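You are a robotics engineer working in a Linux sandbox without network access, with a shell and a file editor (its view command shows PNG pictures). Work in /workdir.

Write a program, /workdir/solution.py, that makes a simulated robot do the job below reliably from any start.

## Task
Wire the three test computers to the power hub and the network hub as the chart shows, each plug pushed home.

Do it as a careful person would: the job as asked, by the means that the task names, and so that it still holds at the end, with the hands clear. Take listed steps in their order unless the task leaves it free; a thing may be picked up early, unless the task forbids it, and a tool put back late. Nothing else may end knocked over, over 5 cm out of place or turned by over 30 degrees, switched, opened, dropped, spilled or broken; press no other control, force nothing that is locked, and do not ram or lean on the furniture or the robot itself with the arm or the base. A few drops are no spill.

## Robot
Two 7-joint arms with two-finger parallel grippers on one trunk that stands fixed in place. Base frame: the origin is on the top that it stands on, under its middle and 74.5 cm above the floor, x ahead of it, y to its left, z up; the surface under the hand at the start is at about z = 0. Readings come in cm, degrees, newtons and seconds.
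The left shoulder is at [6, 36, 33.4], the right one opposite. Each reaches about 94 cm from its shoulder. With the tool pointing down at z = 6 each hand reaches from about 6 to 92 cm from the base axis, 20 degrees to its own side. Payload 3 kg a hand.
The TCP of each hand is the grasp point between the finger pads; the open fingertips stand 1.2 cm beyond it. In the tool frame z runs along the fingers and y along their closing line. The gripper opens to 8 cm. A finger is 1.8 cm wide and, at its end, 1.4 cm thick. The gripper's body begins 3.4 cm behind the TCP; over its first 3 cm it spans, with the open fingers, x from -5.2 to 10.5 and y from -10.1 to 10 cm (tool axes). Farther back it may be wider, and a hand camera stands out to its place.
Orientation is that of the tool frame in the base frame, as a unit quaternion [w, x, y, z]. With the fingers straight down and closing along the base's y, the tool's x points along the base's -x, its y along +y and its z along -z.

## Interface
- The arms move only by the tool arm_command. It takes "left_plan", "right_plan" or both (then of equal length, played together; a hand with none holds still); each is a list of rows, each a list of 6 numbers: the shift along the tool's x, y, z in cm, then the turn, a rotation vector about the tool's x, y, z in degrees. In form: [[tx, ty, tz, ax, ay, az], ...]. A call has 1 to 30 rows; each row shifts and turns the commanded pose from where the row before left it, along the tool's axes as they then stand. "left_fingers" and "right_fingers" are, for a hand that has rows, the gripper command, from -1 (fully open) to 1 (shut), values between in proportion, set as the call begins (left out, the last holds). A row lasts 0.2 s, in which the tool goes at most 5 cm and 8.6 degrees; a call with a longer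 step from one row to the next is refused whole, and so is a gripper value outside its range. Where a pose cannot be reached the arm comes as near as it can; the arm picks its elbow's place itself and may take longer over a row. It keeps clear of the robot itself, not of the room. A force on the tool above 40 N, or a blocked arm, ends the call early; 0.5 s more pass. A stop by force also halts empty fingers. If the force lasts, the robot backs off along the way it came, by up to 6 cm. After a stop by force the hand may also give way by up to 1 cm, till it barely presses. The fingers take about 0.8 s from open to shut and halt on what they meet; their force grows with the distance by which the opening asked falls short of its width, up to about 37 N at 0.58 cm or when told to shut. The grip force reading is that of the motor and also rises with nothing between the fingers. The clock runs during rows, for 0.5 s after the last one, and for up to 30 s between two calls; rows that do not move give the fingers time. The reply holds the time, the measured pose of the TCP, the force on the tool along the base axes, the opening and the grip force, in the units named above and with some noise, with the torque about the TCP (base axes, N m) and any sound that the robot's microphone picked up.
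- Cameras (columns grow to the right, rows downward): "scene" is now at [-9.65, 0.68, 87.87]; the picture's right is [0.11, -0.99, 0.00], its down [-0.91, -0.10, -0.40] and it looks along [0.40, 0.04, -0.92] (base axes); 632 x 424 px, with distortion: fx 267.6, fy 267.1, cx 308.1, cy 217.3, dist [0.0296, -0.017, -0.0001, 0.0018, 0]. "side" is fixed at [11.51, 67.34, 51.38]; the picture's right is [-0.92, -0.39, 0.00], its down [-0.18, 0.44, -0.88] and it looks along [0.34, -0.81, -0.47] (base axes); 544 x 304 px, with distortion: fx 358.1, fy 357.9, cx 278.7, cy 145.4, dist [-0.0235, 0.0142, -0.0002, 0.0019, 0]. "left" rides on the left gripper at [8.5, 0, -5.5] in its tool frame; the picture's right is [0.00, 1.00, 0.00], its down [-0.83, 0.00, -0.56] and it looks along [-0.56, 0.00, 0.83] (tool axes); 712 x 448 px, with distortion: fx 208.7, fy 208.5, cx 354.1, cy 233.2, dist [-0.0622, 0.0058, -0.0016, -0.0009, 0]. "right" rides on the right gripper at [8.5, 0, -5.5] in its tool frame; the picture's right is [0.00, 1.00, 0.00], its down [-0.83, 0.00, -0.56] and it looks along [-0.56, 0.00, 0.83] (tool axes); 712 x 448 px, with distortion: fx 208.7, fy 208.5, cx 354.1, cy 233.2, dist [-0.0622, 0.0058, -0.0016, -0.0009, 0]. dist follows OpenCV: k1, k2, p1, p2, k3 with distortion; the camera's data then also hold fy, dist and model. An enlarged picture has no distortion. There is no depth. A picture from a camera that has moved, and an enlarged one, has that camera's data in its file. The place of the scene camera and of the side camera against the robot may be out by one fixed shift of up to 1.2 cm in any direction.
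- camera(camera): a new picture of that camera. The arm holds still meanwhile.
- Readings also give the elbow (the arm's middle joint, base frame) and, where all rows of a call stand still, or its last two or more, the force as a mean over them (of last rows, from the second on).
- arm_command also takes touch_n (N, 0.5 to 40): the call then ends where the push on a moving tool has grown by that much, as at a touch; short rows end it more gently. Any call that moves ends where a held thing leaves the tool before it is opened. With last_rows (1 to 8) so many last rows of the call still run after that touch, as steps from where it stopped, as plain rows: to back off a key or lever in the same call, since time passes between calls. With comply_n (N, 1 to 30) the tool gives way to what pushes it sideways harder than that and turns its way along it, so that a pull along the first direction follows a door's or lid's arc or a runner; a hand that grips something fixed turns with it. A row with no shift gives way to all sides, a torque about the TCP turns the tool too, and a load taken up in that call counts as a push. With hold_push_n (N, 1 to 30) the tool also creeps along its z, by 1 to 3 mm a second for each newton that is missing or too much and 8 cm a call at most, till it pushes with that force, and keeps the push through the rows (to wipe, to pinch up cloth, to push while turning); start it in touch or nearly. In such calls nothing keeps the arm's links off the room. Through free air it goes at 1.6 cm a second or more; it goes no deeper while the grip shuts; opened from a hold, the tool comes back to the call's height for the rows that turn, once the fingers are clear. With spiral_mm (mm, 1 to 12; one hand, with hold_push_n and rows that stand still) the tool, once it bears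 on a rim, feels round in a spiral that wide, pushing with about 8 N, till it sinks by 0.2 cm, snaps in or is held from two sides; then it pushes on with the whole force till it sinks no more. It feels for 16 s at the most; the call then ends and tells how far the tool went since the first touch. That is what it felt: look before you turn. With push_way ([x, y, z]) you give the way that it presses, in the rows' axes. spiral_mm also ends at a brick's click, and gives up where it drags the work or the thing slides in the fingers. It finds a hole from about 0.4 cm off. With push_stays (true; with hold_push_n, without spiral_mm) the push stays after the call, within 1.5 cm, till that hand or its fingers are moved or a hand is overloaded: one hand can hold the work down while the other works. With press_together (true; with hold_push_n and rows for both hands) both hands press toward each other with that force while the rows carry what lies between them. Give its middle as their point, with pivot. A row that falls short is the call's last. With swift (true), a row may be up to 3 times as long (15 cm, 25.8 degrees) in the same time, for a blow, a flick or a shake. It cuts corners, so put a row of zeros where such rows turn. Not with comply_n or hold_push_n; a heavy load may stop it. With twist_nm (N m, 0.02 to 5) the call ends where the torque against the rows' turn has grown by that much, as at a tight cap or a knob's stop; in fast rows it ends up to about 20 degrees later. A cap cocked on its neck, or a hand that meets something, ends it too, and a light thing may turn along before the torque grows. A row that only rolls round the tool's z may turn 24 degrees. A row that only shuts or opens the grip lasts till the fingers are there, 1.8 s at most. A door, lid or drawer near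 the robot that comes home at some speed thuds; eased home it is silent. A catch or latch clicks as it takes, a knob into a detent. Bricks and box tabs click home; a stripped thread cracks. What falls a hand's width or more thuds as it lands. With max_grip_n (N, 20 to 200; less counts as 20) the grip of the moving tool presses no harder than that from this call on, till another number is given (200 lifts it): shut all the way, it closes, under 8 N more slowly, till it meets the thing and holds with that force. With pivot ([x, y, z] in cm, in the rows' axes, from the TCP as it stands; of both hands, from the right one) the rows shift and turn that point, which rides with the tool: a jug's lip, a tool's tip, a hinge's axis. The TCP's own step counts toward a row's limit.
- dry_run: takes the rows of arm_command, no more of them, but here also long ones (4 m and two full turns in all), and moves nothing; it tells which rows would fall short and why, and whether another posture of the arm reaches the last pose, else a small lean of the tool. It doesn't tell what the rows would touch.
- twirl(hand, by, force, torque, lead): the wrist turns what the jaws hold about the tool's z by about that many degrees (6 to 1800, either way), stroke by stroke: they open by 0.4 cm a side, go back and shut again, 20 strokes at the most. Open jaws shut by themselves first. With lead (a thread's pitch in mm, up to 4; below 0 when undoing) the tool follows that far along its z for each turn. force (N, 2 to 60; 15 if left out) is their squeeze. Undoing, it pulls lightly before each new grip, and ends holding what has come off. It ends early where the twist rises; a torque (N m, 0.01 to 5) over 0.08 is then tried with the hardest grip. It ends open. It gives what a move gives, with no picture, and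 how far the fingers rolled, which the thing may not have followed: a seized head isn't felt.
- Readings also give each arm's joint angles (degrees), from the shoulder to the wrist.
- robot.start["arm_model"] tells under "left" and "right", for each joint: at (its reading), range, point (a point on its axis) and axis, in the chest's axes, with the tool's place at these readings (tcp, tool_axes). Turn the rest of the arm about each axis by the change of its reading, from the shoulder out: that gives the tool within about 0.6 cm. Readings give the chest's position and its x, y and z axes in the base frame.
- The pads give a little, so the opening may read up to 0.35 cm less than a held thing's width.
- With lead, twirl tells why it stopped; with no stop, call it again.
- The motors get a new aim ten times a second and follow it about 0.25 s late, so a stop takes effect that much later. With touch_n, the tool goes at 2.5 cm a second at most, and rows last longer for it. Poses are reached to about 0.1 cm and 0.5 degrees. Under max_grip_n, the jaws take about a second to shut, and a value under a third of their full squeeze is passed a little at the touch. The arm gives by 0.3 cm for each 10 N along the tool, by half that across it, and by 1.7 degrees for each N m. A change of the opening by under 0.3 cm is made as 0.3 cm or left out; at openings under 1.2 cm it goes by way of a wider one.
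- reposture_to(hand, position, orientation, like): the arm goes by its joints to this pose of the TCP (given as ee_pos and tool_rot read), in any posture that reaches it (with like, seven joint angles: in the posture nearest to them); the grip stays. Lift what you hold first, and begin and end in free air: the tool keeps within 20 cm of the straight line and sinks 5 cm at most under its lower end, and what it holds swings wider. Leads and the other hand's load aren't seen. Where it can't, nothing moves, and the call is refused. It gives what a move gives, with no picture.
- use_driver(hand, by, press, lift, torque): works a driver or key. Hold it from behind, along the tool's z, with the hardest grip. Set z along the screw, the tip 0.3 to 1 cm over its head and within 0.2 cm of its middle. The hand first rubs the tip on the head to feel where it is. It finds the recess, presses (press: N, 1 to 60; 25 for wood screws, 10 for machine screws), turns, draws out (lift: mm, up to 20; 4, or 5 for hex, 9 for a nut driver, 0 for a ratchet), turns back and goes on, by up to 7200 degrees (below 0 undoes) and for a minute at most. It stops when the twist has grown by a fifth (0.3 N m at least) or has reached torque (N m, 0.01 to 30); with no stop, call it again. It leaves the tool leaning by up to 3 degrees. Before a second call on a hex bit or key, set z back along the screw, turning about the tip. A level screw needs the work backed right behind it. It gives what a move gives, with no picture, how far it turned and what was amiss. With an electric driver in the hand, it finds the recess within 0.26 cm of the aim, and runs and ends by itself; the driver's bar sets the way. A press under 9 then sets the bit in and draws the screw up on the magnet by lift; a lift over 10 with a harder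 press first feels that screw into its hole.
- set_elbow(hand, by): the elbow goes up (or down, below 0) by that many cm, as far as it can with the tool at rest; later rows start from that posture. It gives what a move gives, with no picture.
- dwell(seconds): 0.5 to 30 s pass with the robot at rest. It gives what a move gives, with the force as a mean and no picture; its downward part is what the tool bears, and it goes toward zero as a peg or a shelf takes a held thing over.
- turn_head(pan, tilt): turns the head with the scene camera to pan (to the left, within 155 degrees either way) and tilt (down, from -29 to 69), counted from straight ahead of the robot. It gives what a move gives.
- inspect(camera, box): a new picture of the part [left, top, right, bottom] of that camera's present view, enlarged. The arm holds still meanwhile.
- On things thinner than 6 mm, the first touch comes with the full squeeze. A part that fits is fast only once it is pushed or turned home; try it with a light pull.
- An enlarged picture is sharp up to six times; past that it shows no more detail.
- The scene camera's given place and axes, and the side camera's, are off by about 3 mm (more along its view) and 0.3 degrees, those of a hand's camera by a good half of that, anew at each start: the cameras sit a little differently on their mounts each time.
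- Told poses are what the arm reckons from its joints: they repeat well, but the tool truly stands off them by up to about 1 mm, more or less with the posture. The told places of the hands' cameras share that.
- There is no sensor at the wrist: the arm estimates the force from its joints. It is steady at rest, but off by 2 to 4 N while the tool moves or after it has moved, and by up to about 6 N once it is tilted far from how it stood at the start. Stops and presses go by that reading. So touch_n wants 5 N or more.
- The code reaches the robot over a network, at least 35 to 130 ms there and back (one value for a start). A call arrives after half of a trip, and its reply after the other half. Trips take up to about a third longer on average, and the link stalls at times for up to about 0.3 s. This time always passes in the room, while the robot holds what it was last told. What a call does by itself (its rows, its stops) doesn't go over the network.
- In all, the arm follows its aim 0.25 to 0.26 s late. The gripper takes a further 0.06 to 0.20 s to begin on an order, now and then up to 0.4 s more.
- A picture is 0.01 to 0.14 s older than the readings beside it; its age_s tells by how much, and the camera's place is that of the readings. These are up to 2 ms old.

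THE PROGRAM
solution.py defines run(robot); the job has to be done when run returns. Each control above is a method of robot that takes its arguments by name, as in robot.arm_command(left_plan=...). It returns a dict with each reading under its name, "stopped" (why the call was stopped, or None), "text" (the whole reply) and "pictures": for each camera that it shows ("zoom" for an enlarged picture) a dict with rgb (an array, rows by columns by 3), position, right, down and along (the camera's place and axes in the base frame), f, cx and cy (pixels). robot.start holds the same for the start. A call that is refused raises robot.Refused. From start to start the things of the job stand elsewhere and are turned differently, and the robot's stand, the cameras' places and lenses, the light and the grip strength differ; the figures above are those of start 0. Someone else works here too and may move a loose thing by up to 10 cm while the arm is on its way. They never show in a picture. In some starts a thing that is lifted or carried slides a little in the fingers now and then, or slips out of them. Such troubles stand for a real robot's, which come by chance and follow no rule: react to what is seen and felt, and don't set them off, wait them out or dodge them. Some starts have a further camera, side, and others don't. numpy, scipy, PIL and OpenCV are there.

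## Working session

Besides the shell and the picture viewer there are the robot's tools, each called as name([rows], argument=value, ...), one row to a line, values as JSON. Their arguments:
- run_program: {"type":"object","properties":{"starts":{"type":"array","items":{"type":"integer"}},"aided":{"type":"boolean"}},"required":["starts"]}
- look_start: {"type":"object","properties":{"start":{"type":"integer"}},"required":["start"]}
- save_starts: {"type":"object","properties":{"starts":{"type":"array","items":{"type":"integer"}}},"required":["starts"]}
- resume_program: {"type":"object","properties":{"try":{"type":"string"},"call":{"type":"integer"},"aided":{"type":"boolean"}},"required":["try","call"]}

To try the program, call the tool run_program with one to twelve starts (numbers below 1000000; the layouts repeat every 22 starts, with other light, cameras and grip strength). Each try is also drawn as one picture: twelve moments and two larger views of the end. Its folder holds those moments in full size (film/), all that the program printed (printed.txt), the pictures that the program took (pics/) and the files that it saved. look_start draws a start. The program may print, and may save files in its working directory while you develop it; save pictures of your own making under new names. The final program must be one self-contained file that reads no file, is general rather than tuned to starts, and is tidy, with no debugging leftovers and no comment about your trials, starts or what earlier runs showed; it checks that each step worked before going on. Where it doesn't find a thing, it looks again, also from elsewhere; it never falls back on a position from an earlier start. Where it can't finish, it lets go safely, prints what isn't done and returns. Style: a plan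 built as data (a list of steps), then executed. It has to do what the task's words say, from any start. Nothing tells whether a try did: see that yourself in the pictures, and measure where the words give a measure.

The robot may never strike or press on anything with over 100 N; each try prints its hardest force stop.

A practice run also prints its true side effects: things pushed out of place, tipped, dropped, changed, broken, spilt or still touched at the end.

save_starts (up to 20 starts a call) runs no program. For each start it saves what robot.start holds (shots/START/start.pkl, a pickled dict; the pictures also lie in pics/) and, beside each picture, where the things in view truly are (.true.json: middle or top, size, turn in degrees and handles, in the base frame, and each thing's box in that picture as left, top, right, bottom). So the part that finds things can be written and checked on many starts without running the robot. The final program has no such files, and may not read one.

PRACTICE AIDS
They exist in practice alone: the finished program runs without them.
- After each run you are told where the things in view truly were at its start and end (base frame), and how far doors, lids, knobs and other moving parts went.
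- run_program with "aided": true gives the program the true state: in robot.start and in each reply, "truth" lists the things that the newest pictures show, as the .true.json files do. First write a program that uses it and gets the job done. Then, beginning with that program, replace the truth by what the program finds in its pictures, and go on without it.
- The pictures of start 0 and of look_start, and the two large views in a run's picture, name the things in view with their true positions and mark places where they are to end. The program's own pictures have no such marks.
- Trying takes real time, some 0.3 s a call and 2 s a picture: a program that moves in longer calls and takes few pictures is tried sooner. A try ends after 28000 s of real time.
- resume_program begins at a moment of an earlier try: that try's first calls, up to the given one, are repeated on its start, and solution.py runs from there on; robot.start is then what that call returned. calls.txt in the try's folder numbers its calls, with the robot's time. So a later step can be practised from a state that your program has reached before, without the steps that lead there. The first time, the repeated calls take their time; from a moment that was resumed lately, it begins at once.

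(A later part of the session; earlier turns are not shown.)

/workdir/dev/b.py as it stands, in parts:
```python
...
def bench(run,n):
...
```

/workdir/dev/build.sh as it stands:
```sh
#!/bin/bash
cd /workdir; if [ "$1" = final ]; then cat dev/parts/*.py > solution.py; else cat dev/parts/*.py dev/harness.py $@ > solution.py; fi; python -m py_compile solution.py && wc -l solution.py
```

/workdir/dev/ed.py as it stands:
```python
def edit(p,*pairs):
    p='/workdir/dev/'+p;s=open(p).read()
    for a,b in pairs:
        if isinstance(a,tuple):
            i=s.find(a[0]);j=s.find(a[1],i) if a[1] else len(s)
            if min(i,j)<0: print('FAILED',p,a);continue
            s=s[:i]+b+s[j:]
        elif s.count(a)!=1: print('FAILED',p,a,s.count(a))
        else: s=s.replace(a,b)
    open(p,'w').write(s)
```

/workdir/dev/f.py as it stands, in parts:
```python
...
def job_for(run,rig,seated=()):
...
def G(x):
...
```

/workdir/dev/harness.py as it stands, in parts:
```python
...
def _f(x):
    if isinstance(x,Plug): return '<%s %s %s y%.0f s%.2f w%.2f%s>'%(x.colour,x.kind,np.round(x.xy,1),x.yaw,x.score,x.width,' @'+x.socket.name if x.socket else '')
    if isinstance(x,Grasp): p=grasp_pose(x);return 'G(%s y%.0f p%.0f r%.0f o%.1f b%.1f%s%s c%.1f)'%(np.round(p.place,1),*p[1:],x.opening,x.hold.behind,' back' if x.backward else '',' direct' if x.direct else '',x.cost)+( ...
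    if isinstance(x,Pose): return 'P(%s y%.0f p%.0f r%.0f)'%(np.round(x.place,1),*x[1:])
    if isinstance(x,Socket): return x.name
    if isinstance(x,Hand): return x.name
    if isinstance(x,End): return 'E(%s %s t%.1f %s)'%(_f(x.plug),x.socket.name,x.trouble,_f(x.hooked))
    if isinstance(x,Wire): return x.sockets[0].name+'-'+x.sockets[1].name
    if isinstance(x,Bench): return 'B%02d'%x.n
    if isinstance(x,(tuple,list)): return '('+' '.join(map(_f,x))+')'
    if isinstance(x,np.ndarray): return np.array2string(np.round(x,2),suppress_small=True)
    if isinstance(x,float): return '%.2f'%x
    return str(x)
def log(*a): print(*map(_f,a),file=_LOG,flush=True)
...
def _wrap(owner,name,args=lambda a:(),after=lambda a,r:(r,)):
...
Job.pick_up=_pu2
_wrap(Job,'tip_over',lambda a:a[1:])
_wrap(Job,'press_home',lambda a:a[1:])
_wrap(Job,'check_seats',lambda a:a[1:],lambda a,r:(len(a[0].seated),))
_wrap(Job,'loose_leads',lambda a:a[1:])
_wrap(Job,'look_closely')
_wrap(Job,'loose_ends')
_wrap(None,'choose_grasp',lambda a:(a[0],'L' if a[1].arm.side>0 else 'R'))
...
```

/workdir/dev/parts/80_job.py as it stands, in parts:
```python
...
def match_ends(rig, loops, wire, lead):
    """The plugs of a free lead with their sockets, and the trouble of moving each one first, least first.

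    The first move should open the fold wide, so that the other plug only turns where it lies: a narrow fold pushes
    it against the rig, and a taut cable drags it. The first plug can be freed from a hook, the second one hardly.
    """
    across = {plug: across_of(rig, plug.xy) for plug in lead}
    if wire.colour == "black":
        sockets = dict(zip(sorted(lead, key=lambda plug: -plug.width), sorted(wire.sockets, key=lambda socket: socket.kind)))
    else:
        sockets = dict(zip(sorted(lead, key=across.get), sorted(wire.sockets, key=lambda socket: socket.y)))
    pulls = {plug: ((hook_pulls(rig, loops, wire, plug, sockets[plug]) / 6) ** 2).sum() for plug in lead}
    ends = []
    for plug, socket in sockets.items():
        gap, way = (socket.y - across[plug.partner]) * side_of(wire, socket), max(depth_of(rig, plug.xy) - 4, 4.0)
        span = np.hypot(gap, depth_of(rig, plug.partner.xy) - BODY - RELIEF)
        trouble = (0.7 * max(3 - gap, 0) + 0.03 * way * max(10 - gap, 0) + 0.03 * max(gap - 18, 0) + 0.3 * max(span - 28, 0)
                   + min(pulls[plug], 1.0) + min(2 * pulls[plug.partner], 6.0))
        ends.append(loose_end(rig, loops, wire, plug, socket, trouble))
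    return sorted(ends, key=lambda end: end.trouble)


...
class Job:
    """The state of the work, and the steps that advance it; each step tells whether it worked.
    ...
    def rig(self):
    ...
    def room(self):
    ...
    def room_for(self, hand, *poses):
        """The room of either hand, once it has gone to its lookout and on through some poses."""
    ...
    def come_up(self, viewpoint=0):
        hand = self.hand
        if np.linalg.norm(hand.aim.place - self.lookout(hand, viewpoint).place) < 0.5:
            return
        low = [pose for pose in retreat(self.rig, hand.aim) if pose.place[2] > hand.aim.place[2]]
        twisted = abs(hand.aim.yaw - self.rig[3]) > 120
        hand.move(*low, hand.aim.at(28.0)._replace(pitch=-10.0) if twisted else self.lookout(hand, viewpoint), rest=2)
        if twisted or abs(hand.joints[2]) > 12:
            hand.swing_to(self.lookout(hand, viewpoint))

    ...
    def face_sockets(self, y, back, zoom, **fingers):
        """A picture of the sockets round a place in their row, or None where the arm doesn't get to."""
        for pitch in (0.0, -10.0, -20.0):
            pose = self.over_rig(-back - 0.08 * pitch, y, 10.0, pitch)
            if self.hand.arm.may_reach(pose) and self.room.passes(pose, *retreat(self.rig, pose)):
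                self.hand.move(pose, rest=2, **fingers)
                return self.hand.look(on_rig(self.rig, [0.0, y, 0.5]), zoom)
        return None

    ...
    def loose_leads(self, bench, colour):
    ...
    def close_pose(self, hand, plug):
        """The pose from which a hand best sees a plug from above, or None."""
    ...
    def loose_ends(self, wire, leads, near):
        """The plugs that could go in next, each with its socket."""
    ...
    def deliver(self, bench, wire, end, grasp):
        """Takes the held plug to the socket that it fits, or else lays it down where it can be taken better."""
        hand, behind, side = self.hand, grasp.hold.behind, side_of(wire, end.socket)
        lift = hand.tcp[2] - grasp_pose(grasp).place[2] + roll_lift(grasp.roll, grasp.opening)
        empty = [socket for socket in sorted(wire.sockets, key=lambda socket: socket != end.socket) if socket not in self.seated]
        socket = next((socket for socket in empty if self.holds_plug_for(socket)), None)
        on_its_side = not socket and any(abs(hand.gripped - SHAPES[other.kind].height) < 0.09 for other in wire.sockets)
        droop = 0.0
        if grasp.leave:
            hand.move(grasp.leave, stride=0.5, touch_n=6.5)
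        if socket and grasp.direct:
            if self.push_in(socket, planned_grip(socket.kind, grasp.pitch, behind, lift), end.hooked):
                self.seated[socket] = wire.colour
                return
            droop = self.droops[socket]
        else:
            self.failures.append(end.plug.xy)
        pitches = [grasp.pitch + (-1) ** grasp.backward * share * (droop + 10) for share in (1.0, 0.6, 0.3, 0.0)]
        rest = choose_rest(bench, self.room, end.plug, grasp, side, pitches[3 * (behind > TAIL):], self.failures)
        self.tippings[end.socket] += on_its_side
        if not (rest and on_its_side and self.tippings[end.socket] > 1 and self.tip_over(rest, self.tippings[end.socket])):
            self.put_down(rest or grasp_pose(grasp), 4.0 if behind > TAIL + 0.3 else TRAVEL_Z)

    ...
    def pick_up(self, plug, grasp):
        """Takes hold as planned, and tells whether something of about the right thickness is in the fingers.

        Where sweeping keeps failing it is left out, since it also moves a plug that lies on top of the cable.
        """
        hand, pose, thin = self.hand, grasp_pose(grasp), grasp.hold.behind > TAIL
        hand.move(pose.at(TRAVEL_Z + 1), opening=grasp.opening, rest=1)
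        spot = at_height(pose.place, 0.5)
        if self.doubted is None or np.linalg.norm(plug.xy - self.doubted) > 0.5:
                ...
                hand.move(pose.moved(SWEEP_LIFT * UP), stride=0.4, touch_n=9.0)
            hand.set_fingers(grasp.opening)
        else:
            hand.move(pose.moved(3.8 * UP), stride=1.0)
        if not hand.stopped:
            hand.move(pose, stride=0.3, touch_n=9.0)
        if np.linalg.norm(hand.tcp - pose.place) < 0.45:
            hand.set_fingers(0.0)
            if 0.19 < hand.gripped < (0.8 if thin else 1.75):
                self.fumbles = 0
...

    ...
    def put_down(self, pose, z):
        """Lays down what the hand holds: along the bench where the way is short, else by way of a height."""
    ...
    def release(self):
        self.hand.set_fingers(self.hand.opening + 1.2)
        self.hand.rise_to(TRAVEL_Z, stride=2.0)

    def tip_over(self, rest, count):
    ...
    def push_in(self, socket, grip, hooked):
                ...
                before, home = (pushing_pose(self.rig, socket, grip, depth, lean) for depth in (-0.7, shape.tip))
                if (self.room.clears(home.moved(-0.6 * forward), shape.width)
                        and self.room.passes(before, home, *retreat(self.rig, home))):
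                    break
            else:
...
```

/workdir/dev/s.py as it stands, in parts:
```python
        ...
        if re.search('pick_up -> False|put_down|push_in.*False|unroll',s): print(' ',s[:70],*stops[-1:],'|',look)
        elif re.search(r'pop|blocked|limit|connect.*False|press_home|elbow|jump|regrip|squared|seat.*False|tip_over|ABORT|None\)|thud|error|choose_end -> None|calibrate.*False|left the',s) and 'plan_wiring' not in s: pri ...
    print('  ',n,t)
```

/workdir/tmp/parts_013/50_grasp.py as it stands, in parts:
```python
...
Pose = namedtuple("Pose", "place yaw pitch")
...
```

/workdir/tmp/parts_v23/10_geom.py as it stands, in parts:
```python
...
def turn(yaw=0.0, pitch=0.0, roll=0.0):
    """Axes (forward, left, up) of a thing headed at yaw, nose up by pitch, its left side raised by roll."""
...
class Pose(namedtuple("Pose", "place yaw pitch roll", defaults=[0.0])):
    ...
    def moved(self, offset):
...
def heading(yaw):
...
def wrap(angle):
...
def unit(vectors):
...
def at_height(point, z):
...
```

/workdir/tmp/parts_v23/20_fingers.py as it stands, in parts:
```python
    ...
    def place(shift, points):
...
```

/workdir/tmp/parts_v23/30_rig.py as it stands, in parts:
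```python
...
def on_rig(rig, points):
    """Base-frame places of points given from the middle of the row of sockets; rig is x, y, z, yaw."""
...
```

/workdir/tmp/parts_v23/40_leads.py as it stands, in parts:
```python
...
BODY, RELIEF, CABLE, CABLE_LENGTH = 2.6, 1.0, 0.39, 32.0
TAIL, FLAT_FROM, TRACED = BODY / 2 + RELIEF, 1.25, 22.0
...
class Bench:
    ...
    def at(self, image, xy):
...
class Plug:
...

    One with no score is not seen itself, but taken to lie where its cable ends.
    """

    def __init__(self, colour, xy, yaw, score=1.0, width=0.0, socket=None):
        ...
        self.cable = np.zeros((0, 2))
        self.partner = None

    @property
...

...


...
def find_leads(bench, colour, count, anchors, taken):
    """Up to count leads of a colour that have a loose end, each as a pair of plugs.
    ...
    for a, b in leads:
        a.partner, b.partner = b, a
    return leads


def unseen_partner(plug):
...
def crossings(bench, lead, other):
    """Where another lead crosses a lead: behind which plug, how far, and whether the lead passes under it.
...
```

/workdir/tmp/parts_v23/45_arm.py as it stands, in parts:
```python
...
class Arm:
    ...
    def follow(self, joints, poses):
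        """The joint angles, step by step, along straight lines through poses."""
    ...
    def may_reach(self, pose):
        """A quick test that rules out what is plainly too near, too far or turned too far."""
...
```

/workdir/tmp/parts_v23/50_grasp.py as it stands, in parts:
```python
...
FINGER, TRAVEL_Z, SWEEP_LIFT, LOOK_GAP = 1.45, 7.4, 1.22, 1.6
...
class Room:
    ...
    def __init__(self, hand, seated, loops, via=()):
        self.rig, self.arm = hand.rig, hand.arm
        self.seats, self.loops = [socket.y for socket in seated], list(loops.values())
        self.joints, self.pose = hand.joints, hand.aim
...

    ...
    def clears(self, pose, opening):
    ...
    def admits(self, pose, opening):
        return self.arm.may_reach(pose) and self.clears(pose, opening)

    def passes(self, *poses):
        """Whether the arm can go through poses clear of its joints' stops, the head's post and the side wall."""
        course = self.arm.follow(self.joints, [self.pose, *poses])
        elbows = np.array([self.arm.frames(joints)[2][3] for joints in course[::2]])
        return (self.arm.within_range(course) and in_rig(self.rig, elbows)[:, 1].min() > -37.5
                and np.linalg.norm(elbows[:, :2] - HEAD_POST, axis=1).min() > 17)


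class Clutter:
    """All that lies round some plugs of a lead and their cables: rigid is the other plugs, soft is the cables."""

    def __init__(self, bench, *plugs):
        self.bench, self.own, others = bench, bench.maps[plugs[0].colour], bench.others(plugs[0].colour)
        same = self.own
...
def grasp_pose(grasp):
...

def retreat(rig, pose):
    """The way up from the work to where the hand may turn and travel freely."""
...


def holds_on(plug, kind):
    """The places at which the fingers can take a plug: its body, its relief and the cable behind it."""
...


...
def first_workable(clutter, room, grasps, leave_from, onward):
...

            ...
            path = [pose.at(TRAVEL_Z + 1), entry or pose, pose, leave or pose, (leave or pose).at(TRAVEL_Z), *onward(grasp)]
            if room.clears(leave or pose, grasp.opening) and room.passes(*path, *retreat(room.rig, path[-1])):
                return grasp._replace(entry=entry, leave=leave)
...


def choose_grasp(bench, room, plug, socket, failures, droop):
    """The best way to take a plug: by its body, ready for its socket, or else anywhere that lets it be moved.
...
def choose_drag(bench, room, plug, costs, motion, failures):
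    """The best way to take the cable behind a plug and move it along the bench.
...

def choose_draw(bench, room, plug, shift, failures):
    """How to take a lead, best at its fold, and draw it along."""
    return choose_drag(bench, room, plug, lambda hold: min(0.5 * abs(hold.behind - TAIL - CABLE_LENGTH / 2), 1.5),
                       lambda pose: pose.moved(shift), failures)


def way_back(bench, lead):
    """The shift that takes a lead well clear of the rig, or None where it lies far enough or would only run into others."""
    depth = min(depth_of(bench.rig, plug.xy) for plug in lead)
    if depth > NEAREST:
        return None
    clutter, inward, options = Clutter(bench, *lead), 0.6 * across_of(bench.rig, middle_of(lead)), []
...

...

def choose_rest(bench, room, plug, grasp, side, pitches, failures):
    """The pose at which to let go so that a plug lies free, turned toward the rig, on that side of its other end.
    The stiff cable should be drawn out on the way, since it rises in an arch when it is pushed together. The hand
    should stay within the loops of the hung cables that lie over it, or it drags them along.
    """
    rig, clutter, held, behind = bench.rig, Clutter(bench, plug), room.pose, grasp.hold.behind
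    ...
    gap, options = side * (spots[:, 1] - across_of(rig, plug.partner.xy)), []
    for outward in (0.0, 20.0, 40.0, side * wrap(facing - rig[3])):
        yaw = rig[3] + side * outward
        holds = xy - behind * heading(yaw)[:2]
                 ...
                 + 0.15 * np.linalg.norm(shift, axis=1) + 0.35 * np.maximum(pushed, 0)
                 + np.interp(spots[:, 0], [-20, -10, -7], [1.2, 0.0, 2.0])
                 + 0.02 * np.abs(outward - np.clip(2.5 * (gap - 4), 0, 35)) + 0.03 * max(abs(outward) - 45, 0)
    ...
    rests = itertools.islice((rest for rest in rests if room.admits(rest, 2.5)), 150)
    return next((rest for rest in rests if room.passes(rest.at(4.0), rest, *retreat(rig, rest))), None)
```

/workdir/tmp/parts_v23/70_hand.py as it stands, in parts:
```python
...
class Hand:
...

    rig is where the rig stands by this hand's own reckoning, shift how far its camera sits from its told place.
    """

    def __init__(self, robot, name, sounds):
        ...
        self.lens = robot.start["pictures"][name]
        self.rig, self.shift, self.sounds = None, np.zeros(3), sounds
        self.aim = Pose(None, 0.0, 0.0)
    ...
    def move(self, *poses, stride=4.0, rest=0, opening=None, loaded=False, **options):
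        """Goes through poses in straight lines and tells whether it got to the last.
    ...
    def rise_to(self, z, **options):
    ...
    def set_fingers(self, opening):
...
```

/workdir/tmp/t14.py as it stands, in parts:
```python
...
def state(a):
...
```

```bash
cd /workdir/dev; cat > ../tmp/e.py <<'E'
from ed import edit
edit('parts/50_grasp.py',
("""        self.rig, self.arm = hand.rig, hand.arm
""","""        self.rig, self.arm, self.unreached = hand.rig, hand.arm, hand.unreached
"""),
("""        return self.arm.may_reach(pose) and self.clears(pose, opening)

    def passes(self, *poses):
        \"\"\"Whether the arm can go through poses clear of its joints' stops, the head's post and the side wall.\"\"\"
        course = self.arm.follow(self.joints, [self.pose, *poses])
""","""        return self.arm.may_reach(pose) and self.clears(pose, opening)

    def retreat(self, pose):
        \"\"\"The way up from the work to where the hand may turn and travel freely, toward the middle of its reach.\"\"\"
        reach = at_height(pose.place - self.arm.shoulder, 0.0)
        shift, pitch = (-2 * unit(reach), pose.pitch) if np.linalg.norm(reach) > 60 else (2 * heading(self.rig[3]), -10.0)
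        return pose.at(TRAVEL_Z + 2), Pose(at_height(pose.place + shift, 20.0), pose.yaw, pitch)

    def passes(self, *poses):
        \"\"\"Whether the arm can go through poses and up again, clear of its stops, the head's post and the side wall.\"\"\"
        if any(np.linalg.norm(pose.place - other.place) < 4 and abs(pose.yaw - other.yaw) < 45
               for pose in poses for other in self.unreached):
            return False
        course = self.arm.follow(self.joints, [self.pose, *poses, *self.retreat(poses[-1]) * bool(poses[-1].place[2] < 20)])
"""),
(("def retreat(rig, pose):","def holds_on"),""),
("room.passes(*path, *retreat(room.rig, path[-1]))","room.passes(*path)"),
("room.passes(rest.at(4.0), rest, *retreat(rig, rest))","room.passes(rest.at(4.0), rest)"),
("def choose_rest(bench, room, plug, grasp, side, pitches, failures):","def choose_rest(bench, room, plug, grasp, socket, side, pitches, failures):"),
("""    should stay within the loops of the hung cables that lie over it, or it drags them along.
""","""    should stay within the loops of the hung cables that lie over it, or it drags them along. Where only one arm
    reaches the socket, the plug must not lie too near that arm's shoulder.
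"""),
("""    for outward in (0.0, 20.0, 40.0, side * wrap(facing - rig[3])):
""","""    goal = on_rig(rig, [0.0, socket.y, 0.0])[:2]
    near, far = sorted(room.arm.shoulder[:2] * [[1, 1], [1, -1]], key=lambda shoulder: np.linalg.norm(goal - shoulder))
    cramped = np.maximum(29 - np.linalg.norm(xy - near, axis=1), 0) * (np.linalg.norm(goal - far) > 78)
    for outward in (0.0, 20.0, 40.0, side * wrap(facing - rig[3])):
"""),
("+ np.interp(spots[:, 0], [-20, -10, -7], [1.2, 0.0, 2.0])","+ np.interp(spots[:, 0], [-20, -10, -7], [1.2, 0.0, 2.0]) + 1.5 * cramped"))
edit('parts/70_hand.py',
("""    rig is where the rig stands by this hand's own reckoning, shift how far its camera sits from its told place.
""","""    rig is where the rig stands by this hand's own reckoning, shift how far its camera sits from its told place,
    unreached the poses that it has fallen short of.
"""),
("self.rig, self.shift, self.sounds = None, np.zeros(3), sounds","self.rig, self.shift, self.sounds, self.unreached = None, np.zeros(3), sounds, []"))
edit('parts/40_leads.py',
("""    One with no score is not seen itself, but taken to lie where its cable ends.
""","""    One with no score is not seen itself, but taken to lie where its cable ends. One that is pinned has its cable
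    under that of its partner.
"""),
("        self.partner = None\n","        self.partner, self.pinned = None, False\n"),
("""        a.partner, b.partner = b, a
""","""        a.partner, b.partner = b, a
        for crossing in crossings(bench, [a], [b]):
            (a if crossing.under else b).pinned |= crossing.behind < 13
"""))
edit('parts/80_job.py',
("+ min(pulls[plug], 1.0) + min(2 * pulls[plug.partner], 6.0))","+ min(pulls[plug], 1.0) + min(2 * pulls[plug.partner], 6.0) + 6.0 * plug.pinned)"),
("in retreat(self.rig, hand.aim) if","in self.room.retreat(hand.aim) if"),
("self.room.passes(pose, *retreat(self.rig, pose))","self.room.passes(pose)"),
("""                if (self.room.clears(home.moved(-0.6 * forward), shape.width)
                        and self.room.passes(before, home, *retreat(self.rig, home))):
""","""                if self.room.clears(home.moved(-0.6 * forward), shape.width) and self.room.passes(before, home):
"""),
("""        droop = 0.0
        if grasp.leave:
            hand.move(grasp.leave, stride=0.5, touch_n=6.5)
""","""        droop, left = 0.0, grasp_pose(grasp)
        if grasp.leave:
            hand.move(grasp.leave, stride=0.5, touch_n=6.5)
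            left = hand.aim.at(left.place[2])
"""),
("rest = choose_rest(bench, self.room, end.plug, grasp, side, pitches","rest = choose_rest(bench, self.room, end.plug, grasp, end.socket, side, pitches"),
("self.put_down(rest or grasp_pose(grasp), 4.0","self.put_down(rest or left, 4.0"),
("""        hand.move(pose.at(TRAVEL_Z + 1), opening=grasp.opening, rest=1)
        spot""","""        if not hand.move(pose.at(TRAVEL_Z + 1), opening=grasp.opening, rest=1):
            hand.unreached.append(pose)
            return False
        spot"""),
("""            hand.set_fingers(grasp.opening)
        self.failures.append(pose.place[:2])
        self.fumbles += 1
        hand.rise_to(TRAVEL_Z, stride=1.0)
        return False
""","""            hand.set_fingers(grasp.opening)
        elif not hand.stopped:
            hand.unreached.append(pose)
        self.failures.append(pose.place[:2])
        self.fumbles += 1
        self.withdraw()
        return False
"""),
("""        self.hand.rise_to(TRAVEL_Z, stride=2.0)
""","""        self.withdraw()

    def withdraw(self):
        \"\"\"Takes the empty hand up from among the cables. One that clings to a finger is slackened till it lets go.\"\"\"
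        hand = self.hand
        hand.rise_to(3.8, stride=1.0)
        hand.set_fingers(1.3)
        for aside in (0.0, 3.0, -6.0):
            if hand.move(*self.room.retreat(hand.aim)[hand.aim.place[2] > TRAVEL_Z + 2:], stride=0.5, touch_n=6.5):
                return
            slack = hand.aim.at(TRAVEL_Z).moved(turn(self.rig[3]) @ [2.0, aside, 0.0])
            if hand.stopped and self.room.admits(slack, 1.3):
                hand.move(slack, stride=0.5, touch_n=9.0)
"""))
edit('harness.py',("_wrap(Job,'tip_over',lambda a:a[1:])","_wrap(Job,'tip_over',lambda a:a[1:])\n_wd=Job.withdraw\ndef _wd2(s):\n    n=_S['n'];_wd(s)\n    if _S['n']-n>4: log('      snag#%d'%n,_S['n']-n)\nJob.withdraw=_wd2"),
("' @'+x.socket.name if x.socket else '')","' @'+x.socket.name if x.socket else ' pinned'*x.pinned)"))
E
PYTHONPATH=. python ../tmp/e.py; sed -i 's/pop|blocked/pop|snag|blocked/' s.py; grep -n "passes(" parts/*.py | cut -c1-190; ./build.sh; cat v1.py | head -20
```

```text
parts/50_grasp.py:53:    def passes(self, *poses):
parts/50_grasp.py:208:            if room.clears(leave or pose, grasp.opening) and room.passes(*path):
parts/50_grasp.py:344:    return next((rest for rest in rests if room.passes(rest.at(4.0), rest)), None)
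parts/80_job.py:188:            if self.hand.arm.may_reach(pose) and self.room.passes(pose):
parts/80_job.py:251:        return next((pose for pose in poses if room.admits(pose, 8.0) and room.passes(pose)), None)
parts/80_job.py:478:            if self.room.clears(rolled, 3.0) and self.room.passes(above, rolled, away, above.at(14.0)):
parts/80_job.py:499:            if self.room.passes(*way, ready):
parts/80_job.py:522:                if self.room.clears(home.moved(-0.6 * forward), shape.width) and self.room.passes(before, home):
parts/80_job.py:555:            if self.room_for(hand).passes(pose.at(TRAVEL_Z + 2), pose):
2150 solution.py
import sys,time;sys.path.insert(0,'dev')
from t import *
def show(b,plugs=(),paths=()):
    im=np.zeros((*b.seen.shape,3),np.float32)+40*b.seen[...,None]
    for c,col in (('black',(200,200,200)),('red',(0,0,215)),('yellow',(0,200,200)),('blue',(215,80,0))): im+=b.maps[c][...,None]*np.array(col)
    im=np.clip(im,0,255).astype(np.uint8)
    for p in paths: cv2.polylines(im,[(b.pixels(p)*16).astype(np.int32)],False,tuple(int(x) for x in np.random.randint(0,160,3)),1,cv2.LINE_AA,4)
    for p in plugs:
        a,c=b.pixels(p.xy),b.pixels(p.xy+2.4*heading(p.yaw)[:2])
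        cv2.arrowedLine(im,tuple(a.astype(int)),tuple(c.astype(int)),(0,255,0),1,cv2.LINE_AA)
        cv2.putText(im,'%.2f/%.1f'%(p.score,p.width),tuple((c+[-25,-4]).astype(int)),0,0.35,(255,0,255),1)
    return im
if __name__=='__main__':
    ims=[]
    for i in (1,3,5,9,12):
        o=views(i);rig=o['rig'];t=time.time()
        b=Bench([o['over19'],o['over-19']],rig,on_rig(rig,[-16,0,0]),(19,40));t1=time.time()
        P=[p for c in ('black',)+COLOURS for p in find_plugs(b,c,10 if c=='black' else 4)];t2=time.time()
        B=[p for p in P if p.colour=='black'];r=ridge_of(b,'black');paths=[]
        for p in B[:6]:
```

```bash
cd /workdir; sed -i 's/TRAVEL_Z + 2:\], stride=0.5, touch_n=6.5/TRAVEL_Z + 2:], stride=0.8, touch_n=6.5/' dev/parts/80_job.py; dev/build.sh; cat > tmp/t15.py <<'E'
import sys;sys.path.insert(0,'/workdir/tmp')
from t14 import *
b,j,w=state('030_start62:111:4')
e=j.loose_ends(w,j.loose_leads(b,w.colour),None)[0]
for h in j.hands:
    cp=j.close_pose(h,e.plug);print(h.name,G(choose_grasp(b,j.room_for(h,cp),e.plug,e.socket,[],0)))
b=bench('030_start62',38);L=[l for l in find_leads(b,'red',1,[],[])];print([(p.xy,p.pinned) for p in L[0]])
b=bench('030_start62',1);j=job_for('030_start62',b.rig);L=find_leads(b,'yellow',1,[],[])[0]
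s=way_back(b,L);print(s)
for p in L:
  print(np.round(p.cable[::6],1).tolist())
  for h in j.hands:
    print(h.name,G(choose_draw(b,j.room_for(h),p,s,[])),[G(choose_draw(b,j.room_for(h),p,s*k,[])) for k in (0.75,0.5)])
E
python tmp/t15.py
```

```text
2150 solution.py
right None
left G([ 30.9 -32.6   1.6] y-47 p4 r5 o2.3 b0.0 direct c0.5)
[(array([ 26.931, -30.95 ]), False), (array([ 25.543, -27.901]), np.True_)]
[-7.939  2.122 -0.   ]
[[34.8, -44.0], [32.3, -45.8], [29.8, -47.4], [27.3, -49.1], [25.0, -50.9], [24.5, -53.7], [27.1, -54.9], [29.8, -53.6], [32.1, -51.7], [34.5, -50.0], [37.0, -48.3]]
right None [None, 'G([ 33.4 -45.2   1.6] y-1 p-22 r-0 o3.4 b4.3 c4.3) leave']
left None [None, None]
[[37.4, -48.0], [34.9, -49.7], [32.5, -51.4], [30.2, -53.3], [27.6, -54.8], [24.8, -54.1], [24.7, -51.3], [26.9, -49.4], [29.4, -47.6], [31.9, -46.1], [34.4, -44.3]]
right None ['G([ 36.  -49.    1.6] y35 p-22 r0 o2.0 b4.3 c2.0) leave', 'G([ 35.9 -49.    1.5] y35 p-16 r0 o2.0 b4.3 c1.9) leave']
left None [None, None]
```

```bash
cd /workdir/dev; cat > ../tmp/e.py <<'E'
from ed import edit
edit('parts/50_grasp.py',
(('def choose_draw(','def way_back'),'''def choose_draw(bench, room, plug, shift, failures):
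    """How to take a lead, best at its fold, and draw it along; part of the way where the arm can't go all of it."""
    def by(share):
        return choose_drag(bench, room, plug,
                           lambda hold: min(0.5 * abs(hold.behind - TAIL - CABLE_LENGTH / 2), 1.5) + 4 * (1 - share),
                           lambda pose: pose.moved(share * shift), failures)

    return by(1.0) or by(0.6)


'''))
E
PYTHONPATH=. python ../tmp/e.py; ./build.sh
```

```text
2154 solution.py
```

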